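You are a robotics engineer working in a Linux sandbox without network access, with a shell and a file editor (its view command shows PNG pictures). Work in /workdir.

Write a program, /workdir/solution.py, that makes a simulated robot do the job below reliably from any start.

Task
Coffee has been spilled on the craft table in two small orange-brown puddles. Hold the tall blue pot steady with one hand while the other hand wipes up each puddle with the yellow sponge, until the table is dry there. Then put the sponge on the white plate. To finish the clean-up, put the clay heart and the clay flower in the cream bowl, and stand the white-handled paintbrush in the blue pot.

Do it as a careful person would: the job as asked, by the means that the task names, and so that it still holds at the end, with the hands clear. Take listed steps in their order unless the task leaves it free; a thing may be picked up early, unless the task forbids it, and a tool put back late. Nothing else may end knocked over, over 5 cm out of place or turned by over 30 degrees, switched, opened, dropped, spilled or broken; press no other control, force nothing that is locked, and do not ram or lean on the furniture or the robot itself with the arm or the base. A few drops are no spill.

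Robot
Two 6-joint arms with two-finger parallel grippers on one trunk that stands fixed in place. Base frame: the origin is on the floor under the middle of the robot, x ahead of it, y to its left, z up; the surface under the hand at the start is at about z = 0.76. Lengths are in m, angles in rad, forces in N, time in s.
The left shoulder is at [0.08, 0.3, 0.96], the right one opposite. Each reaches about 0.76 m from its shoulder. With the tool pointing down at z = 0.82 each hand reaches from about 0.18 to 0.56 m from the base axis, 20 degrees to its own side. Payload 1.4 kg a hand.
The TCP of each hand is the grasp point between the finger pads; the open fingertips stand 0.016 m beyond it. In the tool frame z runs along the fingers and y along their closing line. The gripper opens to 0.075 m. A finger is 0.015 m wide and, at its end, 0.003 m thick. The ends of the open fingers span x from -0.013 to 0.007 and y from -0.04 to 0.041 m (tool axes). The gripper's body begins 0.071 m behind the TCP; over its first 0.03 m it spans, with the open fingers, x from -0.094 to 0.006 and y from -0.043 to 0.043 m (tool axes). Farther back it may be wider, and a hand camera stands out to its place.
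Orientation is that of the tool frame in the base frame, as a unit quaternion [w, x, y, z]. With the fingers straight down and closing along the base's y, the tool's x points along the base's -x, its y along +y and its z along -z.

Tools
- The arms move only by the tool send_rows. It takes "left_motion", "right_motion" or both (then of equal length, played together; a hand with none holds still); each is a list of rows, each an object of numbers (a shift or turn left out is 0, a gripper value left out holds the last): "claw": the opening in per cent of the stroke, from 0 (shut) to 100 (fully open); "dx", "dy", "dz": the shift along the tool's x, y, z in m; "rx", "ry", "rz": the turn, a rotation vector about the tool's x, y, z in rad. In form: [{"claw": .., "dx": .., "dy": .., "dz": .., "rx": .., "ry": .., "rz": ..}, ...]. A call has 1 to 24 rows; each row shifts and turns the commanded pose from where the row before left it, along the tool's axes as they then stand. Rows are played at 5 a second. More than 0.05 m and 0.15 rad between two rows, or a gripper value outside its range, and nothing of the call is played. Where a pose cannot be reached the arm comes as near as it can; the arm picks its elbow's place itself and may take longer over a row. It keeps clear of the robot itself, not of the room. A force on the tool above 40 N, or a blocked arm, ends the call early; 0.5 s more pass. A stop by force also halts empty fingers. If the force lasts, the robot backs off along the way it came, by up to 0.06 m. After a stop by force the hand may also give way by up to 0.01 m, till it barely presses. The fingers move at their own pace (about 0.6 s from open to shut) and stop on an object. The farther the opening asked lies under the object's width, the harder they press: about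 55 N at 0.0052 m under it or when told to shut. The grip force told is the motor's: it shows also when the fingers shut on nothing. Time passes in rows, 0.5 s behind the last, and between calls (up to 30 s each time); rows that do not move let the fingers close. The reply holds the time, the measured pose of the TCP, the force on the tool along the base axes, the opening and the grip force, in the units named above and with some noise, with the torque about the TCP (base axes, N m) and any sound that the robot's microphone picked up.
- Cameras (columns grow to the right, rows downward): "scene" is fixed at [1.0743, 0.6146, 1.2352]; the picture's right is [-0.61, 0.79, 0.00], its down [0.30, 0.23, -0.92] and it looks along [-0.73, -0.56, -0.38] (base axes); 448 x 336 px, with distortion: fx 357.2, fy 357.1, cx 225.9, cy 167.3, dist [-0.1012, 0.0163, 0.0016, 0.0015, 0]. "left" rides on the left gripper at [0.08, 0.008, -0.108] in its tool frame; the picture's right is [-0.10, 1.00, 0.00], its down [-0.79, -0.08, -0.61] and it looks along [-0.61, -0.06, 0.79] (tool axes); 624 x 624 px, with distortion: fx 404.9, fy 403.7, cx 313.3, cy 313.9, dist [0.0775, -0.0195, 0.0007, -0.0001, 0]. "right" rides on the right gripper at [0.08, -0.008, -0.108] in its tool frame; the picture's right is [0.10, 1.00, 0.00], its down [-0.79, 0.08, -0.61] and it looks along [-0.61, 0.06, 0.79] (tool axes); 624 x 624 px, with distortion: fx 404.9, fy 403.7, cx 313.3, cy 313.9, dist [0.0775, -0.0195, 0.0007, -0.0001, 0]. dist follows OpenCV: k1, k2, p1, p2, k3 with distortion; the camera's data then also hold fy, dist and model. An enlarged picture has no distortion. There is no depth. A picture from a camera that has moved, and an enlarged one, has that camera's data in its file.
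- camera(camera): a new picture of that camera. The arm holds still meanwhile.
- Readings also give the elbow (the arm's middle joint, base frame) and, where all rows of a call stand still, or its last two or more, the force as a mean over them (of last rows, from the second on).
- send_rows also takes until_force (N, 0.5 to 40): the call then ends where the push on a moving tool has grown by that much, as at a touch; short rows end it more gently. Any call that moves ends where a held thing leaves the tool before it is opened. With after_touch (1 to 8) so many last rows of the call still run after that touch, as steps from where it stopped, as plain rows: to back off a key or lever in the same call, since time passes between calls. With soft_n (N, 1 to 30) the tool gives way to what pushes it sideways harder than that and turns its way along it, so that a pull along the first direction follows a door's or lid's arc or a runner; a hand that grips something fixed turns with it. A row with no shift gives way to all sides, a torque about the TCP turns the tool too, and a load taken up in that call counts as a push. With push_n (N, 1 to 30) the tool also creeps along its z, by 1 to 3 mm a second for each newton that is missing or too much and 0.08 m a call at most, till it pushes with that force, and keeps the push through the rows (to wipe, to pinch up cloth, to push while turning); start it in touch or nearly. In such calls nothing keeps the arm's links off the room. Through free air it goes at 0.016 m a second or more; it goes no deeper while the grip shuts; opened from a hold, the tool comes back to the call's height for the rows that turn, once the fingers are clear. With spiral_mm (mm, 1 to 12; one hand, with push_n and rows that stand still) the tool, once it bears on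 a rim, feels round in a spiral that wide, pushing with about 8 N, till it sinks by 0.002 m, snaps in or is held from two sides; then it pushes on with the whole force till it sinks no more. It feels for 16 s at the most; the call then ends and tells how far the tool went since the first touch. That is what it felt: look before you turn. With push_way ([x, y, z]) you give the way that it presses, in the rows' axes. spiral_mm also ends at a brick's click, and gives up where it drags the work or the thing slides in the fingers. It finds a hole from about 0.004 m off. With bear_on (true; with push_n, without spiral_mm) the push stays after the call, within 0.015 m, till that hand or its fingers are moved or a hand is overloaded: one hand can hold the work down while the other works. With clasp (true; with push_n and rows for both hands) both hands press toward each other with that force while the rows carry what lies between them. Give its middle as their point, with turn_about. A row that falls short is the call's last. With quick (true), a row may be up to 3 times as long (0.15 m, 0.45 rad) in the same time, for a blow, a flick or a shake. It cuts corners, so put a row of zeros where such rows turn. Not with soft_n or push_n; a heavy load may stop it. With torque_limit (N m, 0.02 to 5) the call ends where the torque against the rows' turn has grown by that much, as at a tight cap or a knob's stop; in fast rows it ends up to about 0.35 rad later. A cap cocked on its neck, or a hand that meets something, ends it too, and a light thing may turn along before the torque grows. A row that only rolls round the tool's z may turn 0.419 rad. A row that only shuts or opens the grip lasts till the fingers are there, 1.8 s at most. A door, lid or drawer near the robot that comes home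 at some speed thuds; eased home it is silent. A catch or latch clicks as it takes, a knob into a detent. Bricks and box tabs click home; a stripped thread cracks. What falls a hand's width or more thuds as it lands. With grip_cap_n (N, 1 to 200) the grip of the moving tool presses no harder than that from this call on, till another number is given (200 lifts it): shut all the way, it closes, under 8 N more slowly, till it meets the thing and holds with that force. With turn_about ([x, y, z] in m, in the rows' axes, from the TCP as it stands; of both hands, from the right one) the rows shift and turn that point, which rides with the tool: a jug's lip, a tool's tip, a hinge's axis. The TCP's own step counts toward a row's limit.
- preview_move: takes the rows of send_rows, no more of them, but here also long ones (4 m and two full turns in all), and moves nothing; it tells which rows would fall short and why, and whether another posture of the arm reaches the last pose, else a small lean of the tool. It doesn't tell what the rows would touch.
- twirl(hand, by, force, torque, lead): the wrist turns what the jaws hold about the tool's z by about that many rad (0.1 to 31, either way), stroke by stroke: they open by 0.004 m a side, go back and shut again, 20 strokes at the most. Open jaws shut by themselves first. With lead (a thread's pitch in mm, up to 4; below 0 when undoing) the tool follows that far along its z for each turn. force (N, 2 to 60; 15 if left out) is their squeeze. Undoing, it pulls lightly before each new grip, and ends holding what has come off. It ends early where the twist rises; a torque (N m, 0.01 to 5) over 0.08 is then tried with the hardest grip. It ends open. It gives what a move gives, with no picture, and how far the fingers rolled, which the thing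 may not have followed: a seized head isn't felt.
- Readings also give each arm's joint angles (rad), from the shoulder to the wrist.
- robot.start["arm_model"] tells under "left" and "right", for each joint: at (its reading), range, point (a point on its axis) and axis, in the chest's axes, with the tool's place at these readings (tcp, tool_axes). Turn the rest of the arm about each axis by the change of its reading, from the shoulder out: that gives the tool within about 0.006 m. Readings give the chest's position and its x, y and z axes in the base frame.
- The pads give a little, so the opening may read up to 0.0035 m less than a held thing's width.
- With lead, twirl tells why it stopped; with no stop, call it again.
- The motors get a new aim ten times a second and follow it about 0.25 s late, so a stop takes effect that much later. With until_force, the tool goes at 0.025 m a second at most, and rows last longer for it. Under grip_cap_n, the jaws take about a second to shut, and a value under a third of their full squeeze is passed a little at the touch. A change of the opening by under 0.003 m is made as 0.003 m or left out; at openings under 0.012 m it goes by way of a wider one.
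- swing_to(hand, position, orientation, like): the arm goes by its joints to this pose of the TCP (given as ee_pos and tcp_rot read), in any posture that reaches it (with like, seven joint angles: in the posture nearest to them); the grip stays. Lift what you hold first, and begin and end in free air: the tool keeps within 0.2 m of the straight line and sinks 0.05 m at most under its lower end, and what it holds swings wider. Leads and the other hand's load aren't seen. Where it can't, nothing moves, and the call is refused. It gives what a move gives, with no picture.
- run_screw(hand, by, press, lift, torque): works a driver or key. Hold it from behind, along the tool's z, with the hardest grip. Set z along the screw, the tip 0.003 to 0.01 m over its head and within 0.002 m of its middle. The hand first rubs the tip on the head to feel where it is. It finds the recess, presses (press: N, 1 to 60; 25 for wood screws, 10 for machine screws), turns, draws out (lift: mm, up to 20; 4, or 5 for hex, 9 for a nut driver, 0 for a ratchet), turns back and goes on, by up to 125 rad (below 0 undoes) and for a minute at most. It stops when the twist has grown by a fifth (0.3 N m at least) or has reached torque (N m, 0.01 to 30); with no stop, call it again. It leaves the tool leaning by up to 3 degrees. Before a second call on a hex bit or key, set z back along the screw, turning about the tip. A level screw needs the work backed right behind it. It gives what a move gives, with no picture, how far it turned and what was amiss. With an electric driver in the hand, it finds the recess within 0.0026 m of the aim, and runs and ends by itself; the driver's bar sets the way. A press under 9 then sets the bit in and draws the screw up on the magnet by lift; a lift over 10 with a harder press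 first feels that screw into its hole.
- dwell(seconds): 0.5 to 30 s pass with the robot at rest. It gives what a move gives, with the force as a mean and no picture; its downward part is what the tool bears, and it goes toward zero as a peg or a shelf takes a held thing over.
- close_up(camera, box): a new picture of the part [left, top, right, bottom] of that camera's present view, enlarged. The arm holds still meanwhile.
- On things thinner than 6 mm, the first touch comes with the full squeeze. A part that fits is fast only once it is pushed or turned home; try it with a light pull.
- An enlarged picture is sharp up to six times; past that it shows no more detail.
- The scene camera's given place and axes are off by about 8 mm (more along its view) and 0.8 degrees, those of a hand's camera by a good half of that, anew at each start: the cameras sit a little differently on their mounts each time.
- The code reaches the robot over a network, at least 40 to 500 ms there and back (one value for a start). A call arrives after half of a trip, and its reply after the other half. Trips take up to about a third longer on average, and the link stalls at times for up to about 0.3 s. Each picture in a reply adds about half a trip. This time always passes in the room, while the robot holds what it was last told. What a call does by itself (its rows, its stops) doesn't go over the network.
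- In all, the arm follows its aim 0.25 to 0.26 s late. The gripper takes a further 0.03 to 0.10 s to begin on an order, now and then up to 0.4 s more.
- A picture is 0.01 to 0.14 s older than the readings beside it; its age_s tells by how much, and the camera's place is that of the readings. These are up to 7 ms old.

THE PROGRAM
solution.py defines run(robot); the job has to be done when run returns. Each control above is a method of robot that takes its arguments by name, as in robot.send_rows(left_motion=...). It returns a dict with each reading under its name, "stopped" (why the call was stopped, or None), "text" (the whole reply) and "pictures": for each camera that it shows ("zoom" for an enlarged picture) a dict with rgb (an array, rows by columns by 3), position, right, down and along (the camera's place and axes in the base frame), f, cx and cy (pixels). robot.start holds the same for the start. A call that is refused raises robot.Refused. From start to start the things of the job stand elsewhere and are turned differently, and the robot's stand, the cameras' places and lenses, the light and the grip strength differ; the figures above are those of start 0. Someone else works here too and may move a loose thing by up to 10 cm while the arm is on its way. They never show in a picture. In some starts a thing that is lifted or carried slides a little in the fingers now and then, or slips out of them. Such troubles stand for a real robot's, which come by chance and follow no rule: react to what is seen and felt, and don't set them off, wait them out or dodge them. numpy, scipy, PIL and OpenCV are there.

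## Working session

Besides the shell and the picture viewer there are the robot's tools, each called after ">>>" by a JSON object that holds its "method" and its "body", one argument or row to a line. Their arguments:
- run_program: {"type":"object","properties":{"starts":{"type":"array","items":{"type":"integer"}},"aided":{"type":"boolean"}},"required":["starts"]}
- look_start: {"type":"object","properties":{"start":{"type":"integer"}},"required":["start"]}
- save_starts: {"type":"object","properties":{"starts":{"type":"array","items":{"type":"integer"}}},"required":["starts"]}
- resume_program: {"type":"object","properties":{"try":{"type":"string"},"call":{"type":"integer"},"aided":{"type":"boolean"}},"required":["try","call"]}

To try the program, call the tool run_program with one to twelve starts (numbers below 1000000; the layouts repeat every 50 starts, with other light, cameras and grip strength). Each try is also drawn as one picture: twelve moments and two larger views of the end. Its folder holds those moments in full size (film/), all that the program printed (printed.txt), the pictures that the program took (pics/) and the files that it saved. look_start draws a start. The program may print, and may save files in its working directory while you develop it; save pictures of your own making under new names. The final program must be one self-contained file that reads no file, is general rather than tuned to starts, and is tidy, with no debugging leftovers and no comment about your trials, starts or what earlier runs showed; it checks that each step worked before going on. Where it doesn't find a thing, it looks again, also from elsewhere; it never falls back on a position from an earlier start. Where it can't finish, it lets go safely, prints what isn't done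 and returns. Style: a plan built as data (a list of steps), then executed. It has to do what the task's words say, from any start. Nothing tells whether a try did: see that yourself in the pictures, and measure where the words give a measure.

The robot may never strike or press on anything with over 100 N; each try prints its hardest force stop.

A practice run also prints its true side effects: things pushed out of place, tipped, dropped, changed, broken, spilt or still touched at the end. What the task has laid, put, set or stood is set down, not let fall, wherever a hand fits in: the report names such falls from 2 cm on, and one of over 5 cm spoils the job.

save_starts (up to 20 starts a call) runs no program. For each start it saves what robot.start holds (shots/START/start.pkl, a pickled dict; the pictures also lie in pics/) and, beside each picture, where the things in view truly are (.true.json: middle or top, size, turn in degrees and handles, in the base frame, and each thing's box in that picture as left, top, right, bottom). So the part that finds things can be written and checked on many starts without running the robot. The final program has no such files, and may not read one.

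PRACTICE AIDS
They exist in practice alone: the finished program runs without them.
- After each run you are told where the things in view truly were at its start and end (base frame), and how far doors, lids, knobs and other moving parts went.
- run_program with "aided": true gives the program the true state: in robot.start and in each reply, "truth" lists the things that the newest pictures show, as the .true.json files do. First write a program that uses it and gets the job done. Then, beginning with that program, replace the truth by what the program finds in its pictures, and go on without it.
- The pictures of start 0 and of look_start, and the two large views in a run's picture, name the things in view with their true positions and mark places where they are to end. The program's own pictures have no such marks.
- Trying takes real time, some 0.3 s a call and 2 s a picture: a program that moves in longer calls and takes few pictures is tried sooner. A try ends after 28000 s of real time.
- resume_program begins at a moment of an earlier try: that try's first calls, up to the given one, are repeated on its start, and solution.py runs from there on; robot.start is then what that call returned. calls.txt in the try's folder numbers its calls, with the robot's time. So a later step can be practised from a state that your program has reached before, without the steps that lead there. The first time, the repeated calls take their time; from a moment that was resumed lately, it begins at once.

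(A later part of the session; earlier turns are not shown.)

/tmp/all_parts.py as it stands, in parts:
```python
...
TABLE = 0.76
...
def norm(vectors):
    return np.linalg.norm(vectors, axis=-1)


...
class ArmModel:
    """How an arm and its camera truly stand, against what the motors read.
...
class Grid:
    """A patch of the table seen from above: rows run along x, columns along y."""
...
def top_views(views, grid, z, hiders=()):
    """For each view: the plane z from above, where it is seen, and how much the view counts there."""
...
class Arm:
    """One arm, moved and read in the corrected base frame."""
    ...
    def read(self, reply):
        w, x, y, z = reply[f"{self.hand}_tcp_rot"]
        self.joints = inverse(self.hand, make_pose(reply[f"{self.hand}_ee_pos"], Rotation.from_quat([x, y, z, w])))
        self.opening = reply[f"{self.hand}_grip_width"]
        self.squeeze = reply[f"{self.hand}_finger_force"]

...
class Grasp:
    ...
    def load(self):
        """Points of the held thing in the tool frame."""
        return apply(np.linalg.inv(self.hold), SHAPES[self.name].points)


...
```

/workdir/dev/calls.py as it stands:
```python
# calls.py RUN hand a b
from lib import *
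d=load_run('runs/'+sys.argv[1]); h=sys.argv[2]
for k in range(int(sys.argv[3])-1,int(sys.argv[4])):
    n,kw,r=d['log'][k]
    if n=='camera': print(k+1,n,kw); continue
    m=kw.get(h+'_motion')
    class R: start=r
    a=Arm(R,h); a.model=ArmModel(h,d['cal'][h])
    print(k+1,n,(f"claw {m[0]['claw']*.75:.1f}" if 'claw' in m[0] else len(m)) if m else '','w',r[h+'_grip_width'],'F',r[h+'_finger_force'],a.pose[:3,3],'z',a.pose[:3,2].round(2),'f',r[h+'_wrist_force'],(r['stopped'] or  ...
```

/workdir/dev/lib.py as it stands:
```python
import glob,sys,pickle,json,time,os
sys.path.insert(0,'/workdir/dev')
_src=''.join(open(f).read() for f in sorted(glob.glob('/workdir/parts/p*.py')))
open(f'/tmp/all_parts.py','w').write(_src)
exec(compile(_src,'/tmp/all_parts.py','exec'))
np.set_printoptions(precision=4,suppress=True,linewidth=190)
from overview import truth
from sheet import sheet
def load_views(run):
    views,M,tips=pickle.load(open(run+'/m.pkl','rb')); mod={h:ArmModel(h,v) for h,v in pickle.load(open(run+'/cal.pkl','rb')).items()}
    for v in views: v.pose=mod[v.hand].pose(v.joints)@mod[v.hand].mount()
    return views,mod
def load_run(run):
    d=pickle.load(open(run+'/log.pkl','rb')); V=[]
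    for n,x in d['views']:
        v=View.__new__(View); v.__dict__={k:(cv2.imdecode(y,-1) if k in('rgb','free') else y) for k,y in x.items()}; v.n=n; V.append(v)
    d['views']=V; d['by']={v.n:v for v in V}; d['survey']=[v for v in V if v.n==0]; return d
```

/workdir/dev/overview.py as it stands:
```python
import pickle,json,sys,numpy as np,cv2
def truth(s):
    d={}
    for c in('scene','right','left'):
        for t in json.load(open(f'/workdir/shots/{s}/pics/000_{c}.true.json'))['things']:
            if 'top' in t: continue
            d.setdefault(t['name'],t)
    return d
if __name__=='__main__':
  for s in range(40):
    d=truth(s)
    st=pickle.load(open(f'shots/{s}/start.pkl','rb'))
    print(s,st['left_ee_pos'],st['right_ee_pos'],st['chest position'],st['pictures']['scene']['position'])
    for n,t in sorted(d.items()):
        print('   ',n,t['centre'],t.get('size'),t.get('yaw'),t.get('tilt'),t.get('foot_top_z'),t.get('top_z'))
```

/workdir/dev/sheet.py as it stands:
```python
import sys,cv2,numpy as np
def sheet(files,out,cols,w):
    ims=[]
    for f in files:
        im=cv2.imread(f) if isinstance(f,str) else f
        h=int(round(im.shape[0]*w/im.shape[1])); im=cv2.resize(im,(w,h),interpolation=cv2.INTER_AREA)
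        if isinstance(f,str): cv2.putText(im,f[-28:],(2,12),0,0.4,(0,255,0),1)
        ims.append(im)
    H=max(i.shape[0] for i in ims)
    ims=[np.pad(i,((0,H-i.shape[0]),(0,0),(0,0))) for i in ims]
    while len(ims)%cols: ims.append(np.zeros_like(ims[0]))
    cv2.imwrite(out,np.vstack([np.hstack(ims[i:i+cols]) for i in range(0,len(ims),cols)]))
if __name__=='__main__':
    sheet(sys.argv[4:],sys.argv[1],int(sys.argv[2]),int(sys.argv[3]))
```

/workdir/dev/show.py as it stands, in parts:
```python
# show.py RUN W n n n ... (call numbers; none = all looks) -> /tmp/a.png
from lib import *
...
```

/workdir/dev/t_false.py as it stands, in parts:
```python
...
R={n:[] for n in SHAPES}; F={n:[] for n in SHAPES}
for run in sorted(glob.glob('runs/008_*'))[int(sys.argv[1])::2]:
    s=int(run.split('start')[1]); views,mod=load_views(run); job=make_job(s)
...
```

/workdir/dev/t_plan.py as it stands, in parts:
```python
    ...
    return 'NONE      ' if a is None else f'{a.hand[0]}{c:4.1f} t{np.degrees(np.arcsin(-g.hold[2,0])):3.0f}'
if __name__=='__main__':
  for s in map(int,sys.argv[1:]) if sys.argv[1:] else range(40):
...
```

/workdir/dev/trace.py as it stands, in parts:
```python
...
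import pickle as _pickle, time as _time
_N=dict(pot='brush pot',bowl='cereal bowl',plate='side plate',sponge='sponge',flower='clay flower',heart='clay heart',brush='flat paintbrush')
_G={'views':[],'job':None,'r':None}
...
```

```bash
cd /workdir && for s in 50 52 63 66 68 78 80 88; do echo "== $s"; grep -v "see \|slide miss\|STEP" runs/014_start$s/trace.txt | cut -c1-200; done
```

```text
== 50
[28] cal miss 1.41 views 14 14 ['left', 'right']
[28] puddles [(948, [0.437, -0.033]), (761, [0.547, 0.037])] [0.298 0.614]
[30] grasp sponge left w60 tilt30 c0.1 [ 0.005 -0.   ]
[38]    held w36.8 F9.8
[39]    inhand sponge [ 4. -1.  1.] tilt None 0 w 0.0365 at [0.439 0.094 0.839]
[40] grasp pot right w5 tilt0 c0.0 [-0.031 -0.012]
[48]    TRUTH moved pot [ 0.402 -0.208  0.808] [ 0.407 -0.213  0.808] 72.0 0
[48]    held w9.0 F16.9
[54]    inhand sponge [ 0. -3. -2.] tilt None 4 w 0.0368 at [ 0.426 -0.041  0.777]
[58]    inhand sponge [ 3. -1.  1.] tilt None 1 w 0.0365 at [ 0.46  -0.018  0.791]
[62]    wet 0
[67]    inhand sponge [ 1. -4. -4.] tilt None 3 w 0.0368 at [0.534 0.044 0.777]
[71]    inhand sponge [ 4. -2. -1.] tilt None 2 w 0.0365 at [0.554 0.06  0.788]
[75]    wet 0
[93]    TRUTH moved sponge [0.418 0.317 0.782] [0.412 0.316 0.782] None None
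[96] grasp heart right w51 tilt25 c1.3 [ 0.01 -0.  ]
[107]    held w52.5 F26.4
[108]    inhand heart [-2.  3.  2.] tilt 1 1 w 0.0525 at [ 0.569 -0.26   0.822]
[109]    inhand heart [1. 5. 5.] tilt 13 12 w 0.0525 at [ 0.441 -0.465  0.861]
[117]    inhand heart [1. 6. 1.] tilt 3 13 w 0.0519 at [ 0.441 -0.464  0.775]
[122] grasp flower right w51 tilt30 c1.2 [-0.008  0.016]
[134]    held w53.1 F41.7
[135]    inhand flower [-1.  3.  0.] tilt 1 1 w 0.0531 at [ 0.528 -0.111  0.835]
[149] grasp brush right w7 tilt20 c0.3 [ 0.054 -0.   ]
[160]    held w6.1 F48.5
[161]    inhand brush [9. 3. 4.] tilt 2 0 w 0.0061 at [ 0.367 -0.322  0.821]
[162]    inhand brush [6. 2. 1.] tilt 66 63 w 0.0061 at [ 0.42  -0.282  0.944]
[173]    TRUTH moved brush [ 0.41  -0.226  0.857] [ 0.42  -0.229  0.845] -46.0 59
[177]    brush score 0.6
All done.
== 52
[28] cal miss 1.53 views 14 14 ['left', 'right']
[28] puddles [(940, [0.437, 0.02]), (738, [0.546, 0.089])] [0.298 0.614]
[30] grasp sponge left w60 tilt30 c0.1 [ 0.005 -0.   ]
[37]    held w38.3 F8.0
[38]    inhand sponge [ 3. -1.  2.] tilt None 0 w 0.0382 at [0.442 0.16  0.837]
[39] grasp pot right w5 tilt15 c0.0 [ 0.004 -0.033]
[48]    TRUTH moved pot [ 0.467 -0.101  0.808] [ 0.472 -0.096  0.809] -44.0 3
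[48]    held w7.0 F18.9
[54]    inhand sponge [-2. -2. -0.] tilt None 3 w 0.0383 at [0.427 0.027 0.777]
[55]    inhand sponge [ 3.  4. -2.] tilt None 3 w 0.0383 at [0.423 0.018 0.777]
[58]    inhand sponge [4. 1. 1.] tilt None 1 w 0.0382 at [0.467 0.016 0.793]
[62]    wet 1
[67]    inhand sponge [ 0. -2. -1.] tilt None 2 w 0.0383 at [0.396 0.016 0.776]
[70]    inhand sponge [ 1.  1. -3.] tilt None 1 w 0.0383 at [0.412 0.008 0.776]
[71]    inhand sponge [ 3. -0.  3.] tilt None 1 w 0.0382 at [0.411 0.01  0.794]
[72]    inhand sponge [ 1. -3.  1.] tilt None 48 w 0.0382 at [0.424 0.018 0.965]
[76]    wet 0
[83]    inhand sponge [-2.  0.  0.] tilt None 4 w 0.0383 at [0.549 0.108 0.777]
[84]    inhand sponge [ 0. -2. -4.] tilt None 1 w 0.0383 at [0.56  0.108 0.777]
[85]    inhand sponge [ 2. -2.  1.] tilt None 1 w 0.0382 at [0.558 0.112 0.792]
[90]    wet 0
[110] grasp heart right w53 tilt25 c1.3 [ 0.013 -0.002]
[120]    held w54.4 F29.2
[121]    inhand heart [-4.  2.  3.] tilt 1 1 w 0.0544 at [ 0.568 -0.211  0.825]
[130]    inhand heart [-7. -0.  3.] tilt 12 12 w 0.0544 at [ 0.521 -0.437  0.78 ]
[131]    TRUTH moved heart [ 0.521 -0.437  0.78 ] [ 0.519 -0.437  0.774] -122.0 0
[135] grasp flower right w65 tilt30 c1.5 [-0.004 -0.015]
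[145]    held w65.0 F41.4
[146]    inhand flower [-3.  1.  3.] tilt 1 1 w 0.065 at [ 0.556 -0.09   0.835]
[163] grasp brush right w7 tilt-5 c0.1 [0.034 0.   ]
[174]    held w6.1 F49.2
[175]    inhand brush [2. 2. 6.] tilt 1 1 w 0.0061 at [ 0.354 -0.152  0.813]
[176]    inhand brush [ 6. -1.  2.] tilt 71 70 w 0.0061 at [ 0.446 -0.099  0.974]
[186]    TRUTH moved brush [ 0.478 -0.09   0.857] [ 0.481 -0.076  0.845] 61.0 68
[190]    brush score 0.63
All done.
== 63
[28] cal miss 1.44 views 14 14 ['left', 'right']
[28] puddles [(964, [0.539, 0.022]), (745, [0.649, 0.094])] [0.398 0.716]
[30] grasp sponge left w60 tilt45 c0.6 [-0.016  0.   ]
[39]    held w36.0 F9.4
[40]    inhand sponge [ 4. -4. -1.] tilt None 1 w 0.036 at [0.522 0.121 0.836]
[41] grasp pot right w5 tilt25 c0.1 [ 0.004 -0.033]
[50]    TRUTH moved pot [ 0.544 -0.135  0.808] [ 0.55  -0.134  0.808] 68.0 1
[50]    held w6.3 F43.8
[56]    inhand sponge [ 1.  1. -2.] tilt None 2 w 0.036 at [0.565 0.02  0.777]
[57]    inhand sponge [ 1. -4. -0.] tilt None 3 w 0.036 at [0.551 0.038 0.778]
[60]    inhand sponge [4. 0. 0.] tilt None 1 w 0.036 at [0.504 0.01  0.793]
[62]    wet 0
[65]    inhand sponge [ 2. -4. -2.] tilt None 17 w 0.036 at [0.581 0.057 0.851]
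[69]    inhand sponge [ 1. -0. -2.] tilt None 2 w 0.036 at [0.632 0.081 0.777]
[74]    wet 0
[81]    inhand sponge [ 0. -4.  0.] tilt None 24 w 0.036 at [0.586 0.332 0.883]
[82]    inhand sponge [ 4. -5.  2.] tilt None 1 w 0.036 at [0.47  0.426 0.808]
put the sponge on the plate: the plate is not seen where it was
[97]    inhand sponge [ 2. -4. -1.] tilt None 39 w 0.036 at [0.541 0.455 1.037]
[107]    inhand sponge [ 4. -5.  2.] tilt None 0 w 0.036 at [0.462 0.438 0.806]
[117] grasp heart right w53 tilt40 c2.3 [ 0.011 -0.001]
[126]    held w53.2 F28.9
[127]    inhand heart [-1. -4.  2.] tilt 1 1 w 0.0532 at [ 0.659 -0.224  0.822]
[140] grasp flower right w48 tilt45 c1.8 [ 0.001 -0.04 ]
[150]    held w45.1 F50.1
[151]    inhand flower [ 3. -4.  1.] tilt 2 2 w 0.0451 at [ 0.648 -0.034  0.826]
[152]    inhand flower [4. 1. 0.] tilt 16 15 w 0.0451 at [ 0.575 -0.257  0.889]
[166] grasp brush right w7 tilt35 c0.4 [ 0.056 -0.   ]
stand the paintbrush in the pot: the brush is not seen where it was
[176] grasp brush right w7 tilt35 c0.4 [ 0.056 -0.   ]
[185]    held w5.9 F50.1
[186]    inhand brush [ 6. -2.  2.] tilt 1 1 w 0.0059 at [ 0.51  -0.219  0.823]
[187]    inhand brush [6. 4. 3.] tilt 68 67 w 0.0059 at [ 0.571 -0.183  0.962]
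[188]    inhand brush [-1.  3.  1.] tilt 101 98 w 0.0059 at [ 0.547 -0.129  0.979]
[197]    TRUTH moved brush [ 0.544 -0.134  0.856] [ 0.532 -0.12   0.845] 135.0 121
[201]    brush score 0.88
All done.
== 66
[28] cal miss 1.33 views 14 14 ['left', 'right']
[28] puddles [(923, [0.537, 0.021]), (870, [0.646, 0.091])] [0.398 0.712]
[30] grasp sponge left w60 tilt45 c0.3 [ 0.004 -0.   ]
take the sponge: the sponge is not seen where it was
[39] grasp sponge left w60 tilt45 c0.3 [ 0.004 -0.   ]
[47]    held w38.3 F7.9
[48]    inhand sponge [ 2. -1.  2.] tilt None 1 w 0.0382 at [0.532 0.18  0.835]
[49] grasp pot right w5 tilt30 c0.1 [-0.005 -0.033]
[58]    held w7.2 F18.1
[65]    inhand sponge [ 2.  2. -2.] tilt None 2 w 0.0383 at [ 0.525 -0.001  0.777]
[69]    inhand sponge [ 3. -1.  1.] tilt None 33 w 0.0382 at [0.521 0.04  0.894]
[73]    wet 0
[78]    inhand sponge [-0. -5. -3.] tilt None 3 w 0.0383 at [0.633 0.089 0.777]
[83]    inhand sponge [ 2. -1. -1.] tilt None 56 w 0.0382 at [0.637 0.088 0.964]
[86]    wet 0
[106] grasp heart right w56 tilt35 c1.1 [-0.     0.005]
[118]    held w56.0 F26.0
[119]    inhand heart [-3.  0.  3.] tilt 1 1 w 0.056 at [ 0.61  -0.254  0.824]
[134] REARRANGE flower
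[134] grasp pot right w5 tilt30 c0.1 [-0.005 -0.033]
[145]    held w6.7 F50.3
[153] REARRANGE flower
[153] grasp pot right w5 tilt25 c0.1 [-0.027  0.02 ]
[164]    held w6.1 F22.6
[173] REARRANGE flower
[173] grasp pot right w5 tilt25 c0.1 [-0.027  0.02 ]
[183]    held w6.1 F53.3
[192] grasp flower right w57 tilt40 c2.2 [0.019 0.021]
[202]    TRUTH moved flower [ 0.681 -0.13   0.777] [ 0.681 -0.119  0.778] 156.0 0
put the clay flower in the bowl: the fingers did not get round the flower
[207] REARRANGE flower
[207] grasp pot right w5 tilt25 c0.1 [-0.027  0.02 ]
[218]    held w6.1 F55.3
[221]    TRUTH moved pot [ 0.565 -0.099  0.81 ] [ 0.559 -0.092  0.81 ] 167.0 5
[227] REARRANGE flower
[227] grasp pot right w5 tilt25 c0.1 [-0.005 -0.033]
[236]    held w7.0 F48.7
[238]    TRUTH moved pot [ 0.556 -0.093  0.808] [ 0.55  -0.093  0.808] 173.0 1
[245] grasp flower right w57 tilt35 c1.4 [0.02  0.019]
[255]    held w58.7 F41.5
[256]    inhand flower [-5. -2.  5.] tilt 2 2 w 0.0587 at [ 0.653 -0.128  0.831]
[271] grasp brush right w7 tilt0 c0.1 [0.033 0.   ]
[282]    TRUTH moved brush [ 0.446 -0.202  0.764] [ 0.439 -0.203  0.764] -86.0 0
[282]    held w6.1 F47.2
[283]    inhand brush [-0.  1.  4.] tilt 1 1 w 0.0061 at [ 0.441 -0.192  0.809]
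[284]    inhand brush [ 5. -3.  1.] tilt 50 49 w 0.0061 at [ 0.525 -0.152  0.935]
[294]    TRUTH moved brush [ 0.557 -0.095  0.857] [ 0.57  -0.093  0.845] -7.0 68
[299]    brush score 0.72
All done.
== 68
[28] cal miss 1.33 views 14 14 ['left', 'right']
[28] puddles [(946, [0.486, 0.07]), (703, [0.594, 0.142])] [0.346 0.658]
[30] grasp sponge left w60 tilt30 c0.1 [ 0.005 -0.   ]
[43]    held w38.7 F8.2
[44]    inhand sponge [2. 4. 1.] tilt None 1 w 0.0385 at [0.491 0.207 0.832]
[45] grasp pot right w5 tilt15 c0.0 [-0.005 -0.033]
[54]    held w6.7 F41.9
[60]    inhand sponge [-2.  1. -2.] tilt None 2 w 0.0385 at [0.48  0.082 0.777]
[61]    inhand sponge [ 3.  6. -5.] tilt None 2 w 0.0385 at [0.469 0.064 0.777]
[64]    inhand sponge [3. 4. 1.] tilt None 1 w 0.0385 at [0.514 0.064 0.791]
[66]    wet 0
[69]    inhand sponge [ 1. -3. -2.] tilt None 0 w 0.0385 at [0.578 0.169 0.879]
[71]    inhand sponge [-2. -6. -3.] tilt None 3 w 0.0385 at [0.584 0.146 0.777]
[75]    inhand sponge [ 0. -3. -0.] tilt None 2 w 0.0385 at [0.606 0.163 0.79 ]
[77]    wet 0
[84]    inhand sponge [-1.  1.  1.] tilt None 4 w 0.0385 at [0.555 0.38  0.831]
[93]    inhand sponge [-3.  2. -2.] tilt None 1 w 0.0387 at [0.543 0.423 0.782]
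[95]    TRUTH moved sponge [0.543 0.423 0.782] [0.537 0.42  0.782] None None
[98] grasp heart right w52 tilt30 c1.4 [-0.011 -0.001]
[107]    held w52.6 F28.1
[108]    inhand heart [10. -0. 39.] tilt 0 1 w 0.0175 at [ 0.583 -0.187  0.766]
put the clay heart in the bowl: stopped in row 7 (right hand): the held thing left the tool; the commanded pose is now the measured one
[112] grasp heart right w52 tilt30 c1.4 [-0.011 -0.001]
[121]    held w52.6 F26.0
[122]    inhand heart [-4.  2.  2.] tilt 1 1 w 0.0526 at [ 0.56  -0.2    0.827]
[123]    inhand heart [ 0. -1. -1.] tilt 14 12 w 0.051 at [ 0.577 -0.355  0.873]
[132]    TRUTH moved heart [ 0.589 -0.357  0.783] [ 0.587 -0.357  0.774] -65.0 0
[136] grasp flower right w51 tilt30 c1.4 [-0.013  0.029]
[148]    held w53.1 F49.4
[149]    inhand flower [-5. -2.  4.] tilt 2 1 w 0.0531 at [ 0.596 -0.021  0.831]
[150]    inhand flower [-3. -1.  1.] tilt 10 10 w 0.0531 at [ 0.599 -0.326  0.893]
[164] grasp brush right w7 tilt0 c0.1 [0.033 0.   ]
[168]    TRUTH moved brush [ 0.423 -0.267  0.764] [ 0.458 -0.222  0.764] 99.0 0
stand the paintbrush in the pot: the brush is not seen where it was
[174] grasp brush right w7 tilt15 c0.2 [ 0.054 -0.   ]
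[184]    TRUTH moved brush [ 0.458 -0.222  0.764] [ 0.449 -0.224  0.764] 99.0 4
[184]    held w6.1 F50.0
[185]    inhand brush [-2. -0.  3.] tilt 4 1 w 0.0061 at [ 0.448 -0.205  0.816]
[187]    inhand brush [-6.  1. -3.] tilt 85 84 w 0.0061 at [ 0.492 -0.083  0.977]
[193]    inhand brush [-3.  2.  0.] tilt 85 84 w 0.0061 at [ 0.498 -0.081  0.894]
[197]    TRUTH moved brush [ 0.5   -0.08   0.856] [ 0.504 -0.095  0.845] -94.0 60
[201]    brush score 0.79
All done.
== 78
[28] cal miss 1.47 views 14 14 ['left', 'right']
[28] puddles [(995, [0.489, -0.031]), (816, [0.599, 0.041])] [0.348 0.668]
[30] grasp sponge left w60 tilt40 c0.2 [ 0.005 -0.   ]
[40]    held w36.7 F8.8
[41]    inhand sponge [ 2. -1. -2.] tilt None 0 w 0.0364 at [0.487 0.094 0.84 ]
[42] grasp pot right w5 tilt15 c0.0 [-0.005 -0.033]
[51]    held w7.1 F21.6
[58]    inhand sponge [ 1.  3. -4.] tilt None 1 w 0.0364 at [ 0.47  -0.055  0.777]
[62]    inhand sponge [3. 0. 1.] tilt None 27 w 0.0364 at [ 0.372 -0.075  1.01 ]
[63]    wet 0
[66]    inhand sponge [ 0. -3. -4.] tilt None 1 w 0.0364 at [0.617 0.059 0.817]
[72]    inhand sponge [ 2.  3. -4.] tilt None 47 w 0.0364 at [0.571 0.026 1.009]
[74]    wet 0
[81]    inhand sponge [ 3. -2. -2.] tilt None 24 w 0.0364 at [0.549 0.192 0.915]
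[93]    TRUTH moved sponge [0.548 0.367 0.782] [0.542 0.364 0.782] None None
[97] grasp heart right w52 tilt25 c1.4 [-0.002  0.005]
put the clay heart in the bowl: the heart is not seen where it was
[108] grasp heart right w52 tilt25 c1.4 [-0.002  0.005]
[117]    held w53.0 F31.5
[118]    inhand heart [1. 0. 3.] tilt 1 2 w 0.0527 at [ 0.579 -0.341  0.816]
[120]    inhand heart [3. 3. 0.] tilt 13 12 w 0.0527 at [ 0.569 -0.453  0.868]
[124]    inhand heart [-1.  2.  2.] tilt 13 12 w 0.0513 at [ 0.574 -0.455  0.812]
[128]    TRUTH moved heart [ 0.577 -0.457  0.78 ] [ 0.577 -0.454  0.774] 110.0 0
[132] REARRANGE flower
[132] grasp pot right w5 tilt15 c0.0 [-0.013 -0.031]
[141]    held w7.1 F43.3
[143]    TRUTH moved pot [ 0.544 -0.176  0.809] [ 0.511 -0.182  0.809] 143.0 2
[149] grasp flower right w57 tilt25 c1.3 [0.019 0.018]
[160]    held w58.8 F41.4
[161]    inhand flower [18.  3. 52.] tilt 0 1 w 0.0024 at [ 0.61  -0.187  0.777]
put the clay flower in the bowl: stopped in row 9 (right hand): the held thing left the tool; the commanded pose is now the measured one
[165] grasp flower right w65 tilt30 c1.5 [-0.004 -0.015]
[175]    held w64.9 F42.5
[176]    inhand flower [1. 2. 3.] tilt 1 1 w 0.0649 at [ 0.591 -0.206  0.832]
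[177]    inhand flower [4. 3. 1.] tilt 6 6 w 0.0649 at [ 0.567 -0.439  0.894]
[190] grasp brush right w7 tilt15 c0.1 [0.016 0.   ]
[201]    held w6.1 F47.0
[202]    inhand brush [7. 1. 5.] tilt 1 1 w 0.0071 at [ 0.391 -0.303  0.815]
stand the paintbrush in the pot: the brush did not come up
[204]    inhand brush [12.  3.  1.] tilt 57 56 w 0.0061 at [ 0.529 -0.191  0.98 ]
[214]    TRUTH moved brush [ 0.506 -0.167  0.853] [ 0.507 -0.161  0.845] 96.0 62
[216]    TRUTH moved pot [ 0.506 -0.183  0.809] [ 0.502 -0.191  0.813] 142.0 12
[216]    TRUTH moved brush [ 0.506 -0.162  0.846] [ 0.478 -0.188  0.852] 145.0 90
[217]    TRUTH moved pot [ 0.502 -0.191  0.813] [ 0.507 -0.182  0.808] 142.0 0
[217]    TRUTH moved brush [ 0.478 -0.188  0.852] [ 0.5   -0.162  0.845] 105.0 59
[219]    brush score 0.86
All done.
== 80
[28] cal miss 1.29 views 14 14 ['left', 'right']
[28] puddles [(920, [0.49, -0.03]), (906, [0.6, 0.041])] [0.35  0.668]
[30] grasp sponge left w60 tilt40 c0.2 [-0.005  0.   ]
[38]    held w38.8 F7.9
[39]    inhand sponge [ 4. -1.  1.] tilt None 1 w 0.0384 at [0.462 0.088 0.836]
[40] grasp pot right w5 tilt15 c0.0 [-0.005 -0.033]
[42]    TRUTH moved pot [ 0.536 -0.139  0.808] [ 0.537 -0.075  0.808] 85.0 0
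hold the pot steady: the pot is not seen where it was
[52]    inhand sponge [ 3. -1. -4.] tilt None 1 w 0.0388 at [0.456 0.116 0.777]
hold the pot steady: the sponge cannot be brought there in this grasp
[57] REARRANGE sponge
[57] grasp pot right w5 tilt20 c0.1 [-0.031  0.012]
[67]    TRUTH moved pot [ 0.537 -0.075  0.808] [ 0.536 -0.069  0.808] 92.0 1
[67]    held w6.8 F41.0
[69]    TRUTH moved pot [ 0.536 -0.069  0.808] [ 0.52  -0.139  0.808] 92.0 1
[75] grasp sponge left w60 tilt40 c0.2 [-0.005  0.   ]
[85]    held w38.4 F8.8
[86]    inhand sponge [ 7. -2. -0.] tilt None 1 w 0.038 at [0.438 0.097 0.832]
[86] grasp pot right w5 tilt15 c0.0 [ 0.004 -0.033]
[94]    held w6.8 F43.4
[101]    inhand sponge [ 3.  3. -4.] tilt None 4 w 0.0384 at [ 0.51  -0.044  0.777]
[102]    inhand sponge [ 1. -4. -1.] tilt None 3 w 0.0384 at [ 0.514 -0.024  0.777]
[105]    inhand sponge [ 5. -3.  2.] tilt None 1 w 0.038 at [ 0.442 -0.019  0.791]
[108]    inhand sponge [ 1. -3. -1.] tilt None 53 w 0.038 at [ 0.471 -0.03   1.035]
[109]    wet 0
[112]    inhand sponge [ 5. -4. -2.] tilt None 8 w 0.038 at [0.551 0.01  0.842]
[114]    inhand sponge [ 3.  1. -3.] tilt None 2 w 0.038 at [0.62  0.037 0.777]
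[119]    inhand sponge [ 3. -3. -1.] tilt None 53 w 0.038 at [0.587 0.046 0.96 ]
[121]    inhand sponge [-0. -1. -1.] tilt None 54 w 0.038 at [0.594 0.023 0.974]
[122]    wet 0
[129]    inhand sponge [ 4. -4. -0.] tilt None 11 w 0.038 at [0.578 0.292 0.834]
[142] grasp heart right w56 tilt25 c1.0 [-0.     0.016]
[151]    held w56.2 F30.1
[152]    inhand heart [ 1. -2.  2.] tilt 1 1 w 0.0562 at [ 0.597 -0.316  0.824]
[165] grasp flower right w57 tilt25 c1.2 [0.019 0.019]
[176]    held w58.9 F43.0
[177]    inhand flower [-0.  1.  3.] tilt 2 1 w 0.0589 at [ 0.61  -0.195  0.831]
[191] grasp brush right w7 tilt0 c0.1 [0.033 0.   ]
[202]    held w6.1 F44.4
[203]    inhand brush [7. 0. 4.] tilt 1 0 w 0.0061 at [ 0.403 -0.258  0.812]
[204]    inhand brush [13.  0.  1.] tilt 53 54 w 0.0061 at [ 0.499 -0.181  0.928]
[214]    inhand brush [11.  2. -3.] tilt 80 84 w 0.0061 at [ 0.529 -0.135  0.856]
[215]    TRUTH moved brush [ 0.529 -0.135  0.856] [ 0.533 -0.118  0.845] 62.0 71
[219]    brush score 0.68
All done.
== 88
[28] cal miss 1.51 views 14 14 ['left', 'right']
[28] puddles [(941, [0.537, 0.02]), (711, [0.645, 0.091])] [0.398 0.71 ]
[30] grasp sponge left w60 tilt45 c0.3 [-0.004  0.   ]
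[38]    held w37.2 F8.3
[39]    inhand sponge [ 3. -1.  1.] tilt None 1 w 0.0372 at [0.53  0.138 0.79 ]
take the sponge: stopped in row 5 (left hand): the held thing left the tool; the commanded pose is now the measured one
[41] grasp pot right w5 tilt25 c0.1 [-0.005 -0.033]
[43]    TRUTH moved pot [ 0.563 -0.092  0.808] [ 0.543 -0.029  0.808] 180.0 0
hold the pot steady: the pot is not seen where it was
[45]    TRUTH moved pot [ 0.543 -0.028  0.808] [0.533 0.001 0.808] -180.0 0
[54]    inhand sponge [ 2. -1. -4.] tilt None 1 w 0.0372 at [0.501 0.176 0.777]
hold the pot steady: the sponge cannot be brought there in this grasp
[59] REARRANGE sponge
[59] grasp pot right w5 tilt30 c0.1 [ 0.004 -0.033]
[70]    held w6.5 F24.6
[72]    TRUTH moved pot [0.536 0.004 0.809] [ 0.545 -0.077  0.81 ] 177.0 5
[73]    TRUTH moved pot [ 0.545 -0.077  0.81 ] [ 0.546 -0.089  0.81 ] 177.0 5
[74]    TRUTH moved pot [ 0.546 -0.089  0.81 ] [ 0.545 -0.095  0.81 ] 176.0 4
[80] grasp sponge left w60 tilt45 c0.3 [-0.004  0.   ]
[89]    held w37.2 F8.4
[90]    inhand sponge [ 4. -1.  0.] tilt None 1 w 0.037 at [0.495 0.18  0.779]
hold the pot steady: stopped in row 3 (left hand): the held thing left the tool; the commanded pose is now the measured one
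[91] grasp pot right w5 tilt20 c0.1 [-0.013 -0.031]
[99]    held w6.7 F25.4
[107]    inhand sponge [ 2.  5. -2.] tilt None 5 w 0.0372 at [0.554 0.005 0.778]
[108]    inhand sponge [-1.  1.  2.] tilt None 4 w 0.0372 at [0.562 0.028 0.777]
[112]    inhand sponge [3. 1. 3.] tilt None 42 w 0.037 at [0.494 0.03  0.969]
[116]    wet 0
[119]    inhand sponge [ 2. -3.  1.] tilt None 1 w 0.037 at [0.616 0.068 0.807]
[120]    inhand sponge [-1.  3. -0.] tilt None 2 w 0.037 at [0.67  0.073 0.778]
[124]    inhand sponge [3. 1. 2.] tilt None 1 w 0.037 at [0.618 0.078 0.79 ]
[125]    inhand sponge [7. 1. 1.] tilt None 56 w 0.037 at [0.612 0.093 1.033]
[126]    wet 6
[129]    inhand sponge [2. 0. 1.] tilt None 1 w 0.037 at [0.635 0.115 0.811]
[130]    inhand sponge [-1.  4. -0.] tilt None 3 w 0.0372 at [0.67  0.129 0.777]
[132]    inhand sponge [-1. -0. -1.] tilt None 3 w 0.0372 at [0.672 0.11  0.777]
[135]    inhand sponge [6. 0. 1.] tilt None 55 w 0.037 at [0.612 0.092 1.034]
[136]    wet 0
[144]    inhand sponge [ 4. -3.  0.] tilt None 1 w 0.037 at [0.548 0.412 0.81 ]
[156] grasp heart right w53 tilt40 c1.5 [ 0.014 -0.003]
[168]    held w54.2 F28.5
[169]    inhand heart [-7. -2.  5.] tilt 2 2 w 0.0542 at [ 0.662 -0.214  0.819]
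[170]    inhand heart [-3.  2.  4.] tilt 17 16 w 0.0542 at [ 0.594 -0.372  0.896]
[177]    inhand heart [-6. -1.  1.] tilt 10 12 w 0.0542 at [ 0.601 -0.419  0.784]
[179]    TRUTH moved heart [ 0.6   -0.42   0.782] [ 0.596 -0.421  0.774] -121.0 0
[183] grasp flower right w57 tilt40 c1.4 [0.01  0.012]
[192]    held w58.8 F40.6
[193]    inhand flower [-0. -0.  0.] tilt 3 3 w 0.0588 at [ 0.622 -0.141  0.827]
[208] REARRANGE brush
[208] grasp brush right w7 tilt30 c0.3 [0.045 0.   ]
stand the paintbrush in the pot: the brush is not seen where it was
[214] REARRANGE brush
[214] grasp brush right w7 tilt30 c0.3 [0.045 0.   ]
[221]    held w5.3 F50.9
[222]    inhand brush [10. -1. -8.] tilt 4 2 w 0.0053 at [ 0.572 -0.298  0.821]
[232] grasp brush right w7 tilt0 c0.1 [0.033 0.   ]
[242]    held w6.0 F54.0
[243]    inhand brush [ 3. -0.  3.] tilt 2 2 w 0.006 at [ 0.486 -0.317  0.806]
[245]    inhand brush [ 6. -2. -1.] tilt 82 81 w 0.006 at [ 0.555 -0.095  0.97 ]
[254]    TRUTH moved brush [ 0.548 -0.095  0.857] [ 0.567 -0.093  0.845] -8.0 71
[259]    brush score 0.57
All done.
```

```bash
cd /workdir && python3 dev/calls.py 014_start81 right 124 130 | cut -c1-200; echo; python3 dev/calls.py 014_start50 right 113 120 | cut -c1-200;  echo; python3 dev/calls.py 014_start78 right 199 218 | cut -c1-200
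```

```text
124 camera {'camera': 'right'}
125 send_rows 5 w 0.054 F 27.5 [ 0.5067 -0.3777  0.798 ] z [ 0.34  0.32 -0.88] f [-2.2, -0.3, 3.0]  []
126 send_rows 2 w 0.054 F 26.9 [ 0.5052 -0.3774  0.791 ] z [ 0.33  0.33 -0.88] f [-7.8, 1.0, 6.1]  []
127 send_rows 1 w 0.054 F 26.8 [ 0.5056 -0.3768  0.7905] z [ 0.33  0.33 -0.88] f [-7.7, 1.0, 7.1]  []
128 send_rows claw 63.8 w 0.0613 F 0.0 [ 0.5057 -0.3765  0.79  ] z [ 0.33  0.33 -0.88] f [-6.2, 0.1, 6.4]  []
129 send_rows 11 w 0.0613 F 0.1 [ 0.4941 -0.3743  0.8544] z [ 0.27  0.34 -0.9 ] f [0.7, -0.2, -7.5]  []
130 send_rows 12 w 0.0613 F 0.0 [ 0.4829 -0.3468  0.8898] z [ 0.21 -0.01 -0.98] f [-0.5, 0.1, -1.5]  []

113 send_rows 3 w 0.0525 F 25.9 [ 0.4292 -0.466   0.8247] z [ 0.01 -0.26 -0.97] f [0.2, -0.9, 1.2]  []
114 camera {'camera': 'right'}
115 send_rows 4 w 0.0522 F 27.0 [ 0.4299 -0.4639  0.7982] z [ 0.01 -0.25 -0.97] f [0.2, 0.9, 2.7]  []
116 send_rows 2 w 0.0519 F 26.1 [ 0.4289 -0.4633  0.7917] z [ 0.   -0.25 -0.97] f [-1.9, 1.6, 4.7]  []
117 send_rows 1 w 0.0519 F 27.4 [ 0.4288 -0.464   0.7911] z [ 0.   -0.25 -0.97] f [-2.6, 1.2, 7.6]  []
118 send_rows claw 60.8 w 0.0609 F 0.0 [ 0.4331 -0.4648  0.7899] z [ 0.02 -0.25 -0.97] f [-1.1, 1.6, 7.3]  []
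119 send_rows 11 w 0.0609 F 0.1 [ 0.427  -0.4614  0.8673] z [-0.01 -0.24 -0.97] f [-1.1, 1.3, -3.4]  []
120 send_rows 7 w 0.0609 F 0.0 [ 0.4332 -0.4832  0.8999] z [-0.01 -0.01 -1.  ] f [-4.0, 3.6, -0.9]  []

199 send_rows 1 w 0.033 F 0.7 [ 0.4112 -0.2661  0.7821] z [ 0.09  0.24 -0.97] f [-6.0, -0.2, 10.5]  []
200 send_rows 1 w 0.033 F 0.6 [ 0.4112 -0.2662  0.7821] z [ 0.09  0.24 -0.97] f [-1.0, 0.0, 11.0]  []
201 send_rows claw 0.0 w 0.0061 F 47.0 [ 0.4097 -0.2653  0.7816] z [ 0.08  0.25 -0.97] f [-3.3, 0.5, 10.7]  []
202 send_rows 9 w 0.0071 F 0.8 [ 0.3998 -0.2829  0.8352] z [ 0.08  0.24 -0.97] f [-0.8, 1.3, -4.5]  []
203 dwell  w 0.0061 F 46.9 [ 0.3999 -0.2829  0.8353] z [ 0.08  0.24 -0.97] f [-0.6, 1.4, -2.3]  []
204 send_rows 24 w 0.0061 F 46.4 [ 0.5313 -0.1919  1.0126] z [ 0.5   0.8  -0.32] f [3.2, -1.3, 0.7]  []
205 send_rows 21 w 0.0061 F 46.8 [ 0.5077 -0.1755  0.9915] z [ 0.25  0.97 -0.01] f [-0.1, 0.6, 1.9]  []
206 send_rows  w 0.0061 F 46.7 [ 0.5076 -0.1758  0.9911] z [ 0.26  0.97 -0.01] f [-0.7, 0.3, 1.0]  []
207 camera {'camera': 'left'}
208 send_rows 5 w 0.0061 F 46.5 [ 0.5062 -0.1788  0.9546] z [ 0.25  0.97 -0.01] f [-0.4, 1.6, 3.3]  []
209 camera {'camera': 'left'}
210 send_rows 4 w 0.0061 F 46.5 [ 0.5062 -0.1789  0.9156] z [ 0.25  0.97 -0.01] f [-1.4, 1.5, 3.0]  []
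211 camera {'camera': 'left'}
212 send_rows 6 w 0.0061 F 46.7 [ 0.5015 -0.1773  0.8853] z [0.22 0.97 0.  ] f [-3.6, 0.4, 8.3]  []
213 send_rows 3 w 0.0061 F 47.0 [ 0.5039 -0.1757  0.8838] z [0.21 0.98 0.  ] f [-4.0, -0.1, 9.7]  []
214 send_rows claw 17.0 w 0.0173 F 0.7 [ 0.5061 -0.1791  0.8684] z [ 0.24  0.97 -0.  ] f [-0.8, 1.6, 3.2]  []
215 send_rows claw 40.0 w 0.0401 F 0.1 [ 0.5132 -0.1829  0.8702] z [ 0.27  0.96 -0.  ] f [1.5, 0.3, 3.7]  []
216 send_rows 6 w 0.0401 F 0.0 [ 0.4909 -0.234   0.8693] z [ 0.26  0.97 -0.01] f [2.4, 0.4, -2.0]  []
217 send_rows 24 w 0.0401 F 0.1 [ 0.2958 -0.3542  0.9746] z [ 0.07 -0.02 -1.  ] f [1.2, -0.7, -3.2]  []
218 send_rows 19 w 0.0401 F 0.0 [ 0.4253 -0.2074  1.0681] z [ 0.46  0.11 -0.88] f [0.1, -1.1, 0.0]  []
```

```bash
cd /workdir && sed -n '/STEP put the clay flower/,/STEP stand/p' runs/014_start66/trace.txt | cut -c1-160 | head -90
```

```text
[132] STEP put the clay flower in the bowl
[134] REARRANGE flower
[134] grasp pot right w5 tilt30 c0.1 [-0.005 -0.033]
[137]    see pot(0.583,-0.101,0) s1.08 v0.99
[140]    see pot(0.583,-0.103,0) s1.05 v0.88
[145]    held w6.7 F50.3
[146]      slide miss [ 0.   0.  -2.8]
[147]      slide miss [ 6.1 -3.3 -2. ]
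[148]      slide miss [ 3.5 -2.4  3.3]
[152]    see pot(0.576,-0.098,0) s1.09 v1.00
[153] REARRANGE flower
[153] grasp pot right w5 tilt25 c0.1 [-0.027  0.02 ]
[155]    see pot(0.574,-0.096,0) s1.07 v0.99
[155]    see pot(0.574,-0.099,0) s1.07 v0.99
[159]    see pot(0.573,-0.099,0) s1.01 v0.88
[164]    held w6.1 F22.6
[165]      slide miss [ 0.  -0.1 -2.8]
[166]      slide miss [ 4.6 -2.8 -1.1]
[167]      slide miss [ 3.5 -1.8  3. ]
[171]    see pot(0.574,-0.097,0) s1.07 v1.00
[173] REARRANGE flower
[173] grasp pot right w5 tilt25 c0.1 [-0.027  0.02 ]
[175]    see pot(0.574,-0.099,0) s1.06 v0.99
[178]    see pot(0.573,-0.099,0) s1.02 v0.89
[183]    held w6.1 F53.3
[184]      slide miss [-1.4 -0.5 -2.6]
[185]      slide miss [-0.4 -3.9 -4.6]
[186]      slide miss [-1.4 -2.6  0.7]
[190]    see pot(0.571,-0.099,0) s1.08 v1.00
[192] grasp flower right w57 tilt40 c2.2 [0.019 0.021]
[196]    see flower(0.676,-0.132,-178) s0.65 v1.00
[200]    see flower(0.675,-0.135,-178) s0.61 v0.96
[202]    TRUTH moved flower [ 0.681 -0.13   0.777] [ 0.681 -0.119  0.778] 156.0 0
put the clay flower in the bowl: the fingers did not get round the flower
[206]    see flower(0.678,-0.121,157) s0.72 v1.00
[207] REARRANGE flower
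[207] grasp pot right w5 tilt25 c0.1 [-0.027  0.02 ]
[210]    see pot(0.571,-0.101,0) s1.07 v0.99
[213]    see pot(0.570,-0.101,0) s1.02 v0.85
[218]    held w6.1 F55.3
[219]      slide miss [-0.2 -0.3 -3. ]
[220]      slide miss [ 7.5 -8.6 -2.5]
[221]    TRUTH moved pot [ 0.565 -0.099  0.81 ] [ 0.559 -0.092  0.81 ] 167.0 5
[221]      slide miss [ 1.3 -1.2  2.2]
[225]    see pot(0.560,-0.091,0) s1.08 v1.00
[227] REARRANGE flower
[227] grasp pot right w5 tilt25 c0.1 [-0.005 -0.033]
[229]    see pot(0.560,-0.091,0) s1.06 v0.99
[232]    see pot(0.566,-0.095,0) s1.07 v0.78
[232]    see pot(0.563,-0.092,0) s1.04 v0.80
[236]    held w7.0 F48.7
[237]      slide miss [-0.   0.1 -2.7]
[238]    TRUTH moved pot [ 0.556 -0.093  0.808] [ 0.55  -0.093  0.808] 173.0 1
[238]      slide miss [-3.3 -5.8 -7.8]
[239]      slide miss [-3.3 -4.  -2.6]
[243]    see pot(0.551,-0.094,0) s1.08 v1.00
[245] grasp flower right w57 tilt35 c1.4 [0.02  0.019]
[249]    see flower(0.675,-0.120,158) s0.67 v1.00
[252]    see flower(0.675,-0.121,159) s0.57 v0.99
[255]    held w58.7 F41.5
[256]    inhand flower [-5. -2.  5.] tilt 2 2 w 0.0587 at [ 0.653 -0.128  0.831]
[258]    see bowl(0.626,-0.415,0) s0.85 v0.56
[260]    see bowl(0.626,-0.415,0) s0.62 v0.56
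[262]    see bowl(0.630,-0.416,0) s0.74 v0.51
[263]      slide miss [-1.5  0.6 -1.5]
[264]      slide miss [-0.3  0.   2.1]
[265]      slide miss [-0.4 -0.3  5.5]
[269]    see flower(0.628,-0.415,135) s0.55 v1.00
[269] STEP stand the paintbrush in the pot
```

```bash
cd /workdir && cat > dev/t_pot.py <<'E'
from lib import *
for run in sorted(glob.glob(sys.argv[1])):
    if not os.path.exists(run+'/log.pkl'): continue
    d=pickle.load(open(run+'/log.pkl','rb')); log=d['log']; last=None
    tr=open(run+'/trace.txt').read().split('\n')
    for i,l in enumerate(tr):
        if 'grasp pot' in l:
            nxt=next((m for m in tr[i+1:] if ' held w' in m or ' grasp ' in m),'')
            if ' held' not in nxt: continue
            h=l.split()[3]; k=int(nxt[1:nxt.index(']')])-1; out=[]
            for j in (k-1,k):
                r=log[j][2]
                t=[t for t in r.get('truth') or [] if t.get('name')=='brush pot']
                if not t or h+'_ee_pos' not in r: out.append(None); continue
                class R: start=r
                a=Arm(R,h); a.model=ArmModel(h,d['cal'][h]); c=np.array(t[0]['centre']); P=a.pose
                y=P[:2,1]/norm(P[:2,1]); x=np.array([-y[1],y[0]]); x*=np.sign(x@P[:2,0]); e=c[:2]-P[:2,3]
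                out.append((round(1e3*e@x),round(1e3*e@y),t[0]['yaw'],t[0]['tilt']))
            print(run[-11:],l.split()[5],out,nxt.split('held')[1], 'bank',round(np.degrees(np.arcsin(P[2,1])),1), 'z',round(P[2,3],3))
E
python3 dev/t_pot.py 'runs/01[34]_*'
```

```text
/013_start1 tilt5 [(-5, 30, -110.0, 0), (-7, 31, -113.0, 1)]  w7.8 F19.5 bank -0.2 z 0.848
013_start16 tilt35 [(-5, -32, 165.0, 0), (-1, -33, 159.0, 1)]  w7.0 F23.0 bank -0.1 z 0.847
013_start16 tilt25 [(-1, -35, 161.0, 0), (-5, -34, 164.0, 3)]  w6.1 F53.0 bank 0.0 z 0.848
013_start18 tilt15 [(-5, 31, 69.0, 0), (-5, 32, 73.0, 1)]  w7.0 F39.3 bank -0.5 z 0.845
013_start22 tilt20 [(-2, 30, 103.0, 0), (-2, 32, 103.0, 1)]  w6.7 F47.7 bank -0.9 z 0.848
/013_start5 tilt10 [(-6, 32, -176.0, 0), (-8, 35, -179.0, 2)]  w7.5 F25.5 bank -0.7 z 0.846
014_start50 tilt0 [(-3, 31, 84.0, 0), (-10, 33, 72.0, 0)]  w9.0 F16.9 bank 0.4 z 0.847
014_start52 tilt15 [(-2, 30, -35.0, 0), (-9, 34, -44.0, 3)]  w7.0 F18.9 bank -0.5 z 0.847
014_start54 tilt10 [(-4, 32, 76.0, 0), (-8, 34, 66.0, 0)]  w6.5 F45.4 bank -0.4 z 0.851
014_start63 tilt25 [(3, 30, 77.0, 0), (-3, 30, 68.0, 1)]  w6.3 F43.8 bank -0.5 z 0.847
014_start66 tilt30 [(-5, 35, 167.0, 0), (-2, 33, 172.0, 0)]  w7.2 F18.1 bank -0.1 z 0.846
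014_start66 tilt30 [(-4, 35, 172.0, 0), (-2, 33, 175.0, 0)]  w6.7 F50.3 bank 0.1 z 0.849
014_start66 tilt25 [(-1, -36, 174.0, 0), (-2, -34, 175.0, 1)]  w6.1 F22.6 bank -0.3 z 0.85
014_start66 tilt25 [(-5, -34, 174.0, 0), (-3, -35, 171.0, 2)]  w6.1 F53.3 bank 0.5 z 0.847
014_start66 tilt25 [(-6, -34, 171.0, 0), (-3, -34, 167.0, 2)]  w6.1 F55.3 bank 0.8 z 0.849
014_start66 tilt25 [(-5, 31, 166.0, 0), (-3, 33, 173.0, 2)]  w7.0 F48.7 bank -0.2 z 0.843
014_start68 tilt15 [(-6, 34, 69.0, 0), (-5, 34, 70.0, 1)]  w6.7 F41.9 bank -0.0 z 0.847
014_start78 tilt15 [(-1, 31, 159.0, 0), (-8, 33, 150.0, 2)]  w7.1 F21.6 bank -0.5 z 0.845
014_start78 tilt15 [(-3, 32, 150.0, 0), (-9, 35, 144.0, 2)]  w7.1 F43.3 bank -0.4 z 0.845
014_start80 tilt20 [(0, -35, 85.0, 0), (-4, -33, 92.0, 1)]  w6.8 F41.0 bank 0.5 z 0.847
014_start80 tilt15 [(-2, 29, 93.0, 0), (-7, 32, 85.0, 2)]  w6.8 F43.4 bank -0.3 z 0.847
014_start81 tilt20 [(1, 35, -81.0, 0), (-6, 38, -91.0, 3)]  w6.7 F48.8 bank -0.2 z 0.848
014_start88 tilt30 [(-3, 31, -180.0, 0), (-6, 33, 177.0, 2)]  w6.5 F24.6 bank -0.3 z 0.847
014_start88 tilt20 [(-6, 31, 174.0, 0), (-6, 34, 176.0, 1)]  w6.7 F25.4 bank -0.6 z 0.847
```

```bash
cd /workdir && cat > dev/t_wood.py <<'E'
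from lib import *
def surveys(pat=('runs/008_*','runs/01[2-9]_*')):
    for p in pat:
        for run in sorted(glob.glob(p)):
            if os.path.exists(run+'/m.pkl'): yield run,load_views(run)[0]
            elif os.path.exists(run+'/log.pkl'):
                try: yield run,load_run(run)['survey'][:14]
                except Exception as e: print(run,e)
if __name__=='__main__':
  ims=[]
  for run,views in surveys():
    g=Grid((0.22,-0.3),(0.85,0.3),0.002); S=[]
    tot=np.zeros(g.shape+(4,))
    for flat,seen,w in top_views(views,g,TABLE):
        red,green,blue=np.moveaxis(np.log(flat+6),-1,0); warm,cool=red-green,blue-green
        m=seen&(abs(g.xy[...,0]-.5)<.1)
        if m.sum()>4000: S.append([np.median(x[m]) for x in(warm,cool,green)])
        tot+=np.dstack([flat,seen])*w[...,None]
    S=np.array(S); print(run[5:],S.min(0).round(2),S.max(0).round(2))
    im=(tot[...,2::-1]/np.maximum(tot[...,3:],1e-6)).astype(np.uint8)[::-1,::-1].copy(); cv2.putText(im,run[-2:],(3,20),0,.7,(0,255,0),2); ims.append(cv2.resize(im,(230,240)))
  ims+=[ims[0]*0]*(-len(ims)%8); cv2.imwrite('/tmp/a.png',np.vstack([np.hstack(ims[k:k+8]) for k in range(0,len(ims),8)]))
E
python3 dev/t_wood.py
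```

```text
008_start0 [ 0.19 -0.38  5.  ] [ 0.25 -0.28  5.25]
008_start13 [ 0.09 -0.36  5.04] [ 0.2  -0.16  5.4 ]
008_start16 [ 0.13 -0.39  4.7 ] [ 0.24 -0.28  5.38]
008_start22 [ 0.2  -0.37  4.92] [ 0.24 -0.33  5.31]
008_start26 [ 0.11 -0.36  5.06] [ 0.21 -0.28  5.45]
008_start28 [ 0.18 -0.39  4.8 ] [ 0.3  -0.3   5.35]
008_start3 [ 0.06 -0.37  5.  ] [ 0.21 -0.25  5.47]
008_start34 [ 0.08 -0.39  5.02] [ 0.22 -0.22  5.35]
008_start38 [ 0.08 -0.37  5.05] [ 0.2  -0.29  5.45]
008_start4 [ 0.06 -0.39  5.  ] [ 0.24 -0.09  5.44]
008_start6 [ 0.03 -0.38  4.98] [ 0.2  -0.07  5.45]
008_start8 [ 0.08 -0.37  5.09] [ 0.24 -0.27  5.46]
012_start1 [ 0.14 -0.37  4.65] [ 0.21 -0.29  5.3 ]
012_start5 [ 0.14 -0.39  5.08] [ 0.22 -0.26  5.34]
013_start1 [ 0.14 -0.37  4.65] [ 0.21 -0.28  5.3 ]
013_start16 [ 0.13 -0.39  4.64] [ 0.24 -0.28  5.38]
013_start18 [ 0.17 -0.38  5.02] [ 0.24 -0.3   5.27]
013_start22 [ 0.2  -0.37  4.98] [ 0.24 -0.33  5.28]
013_start28 [ 0.17 -0.39  4.87] [ 0.3  -0.3   5.27]
013_start5 [ 0.14 -0.39  5.08] [ 0.22 -0.26  5.34]
014_start50 [-0.07 -0.36  4.6 ] [ 0.18 -0.01  5.35]
014_start52 [ 0.19 -0.43  4.96] [ 0.24 -0.32  5.3 ]
014_start54 [-0.   -0.37  5.08] [ 0.23 -0.08  5.56]
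014_start58 [ 0.08 -0.34  4.93] [ 0.19 -0.25  5.44]
014_start63 [ 0.08 -0.34  5.03] [ 0.21 -0.17  5.26]
014_start66 [ 0.18 -0.41  4.95] [ 0.22 -0.34  5.34]
014_start68 [ 0.16 -0.36  4.95] [ 0.21 -0.3   5.33]
014_start78 [ 0.13 -0.41  5.06] [ 0.23 -0.32  5.37]
014_start80 [ 0.16 -0.37  4.91] [ 0.21 -0.3   5.32]
014_start81 [ 0.15 -0.37  4.9 ] [ 0.22 -0.31  5.39]
014_start88 [ 0.11 -0.37  5.  ] [ 0.21 -0.28  5.39]
```

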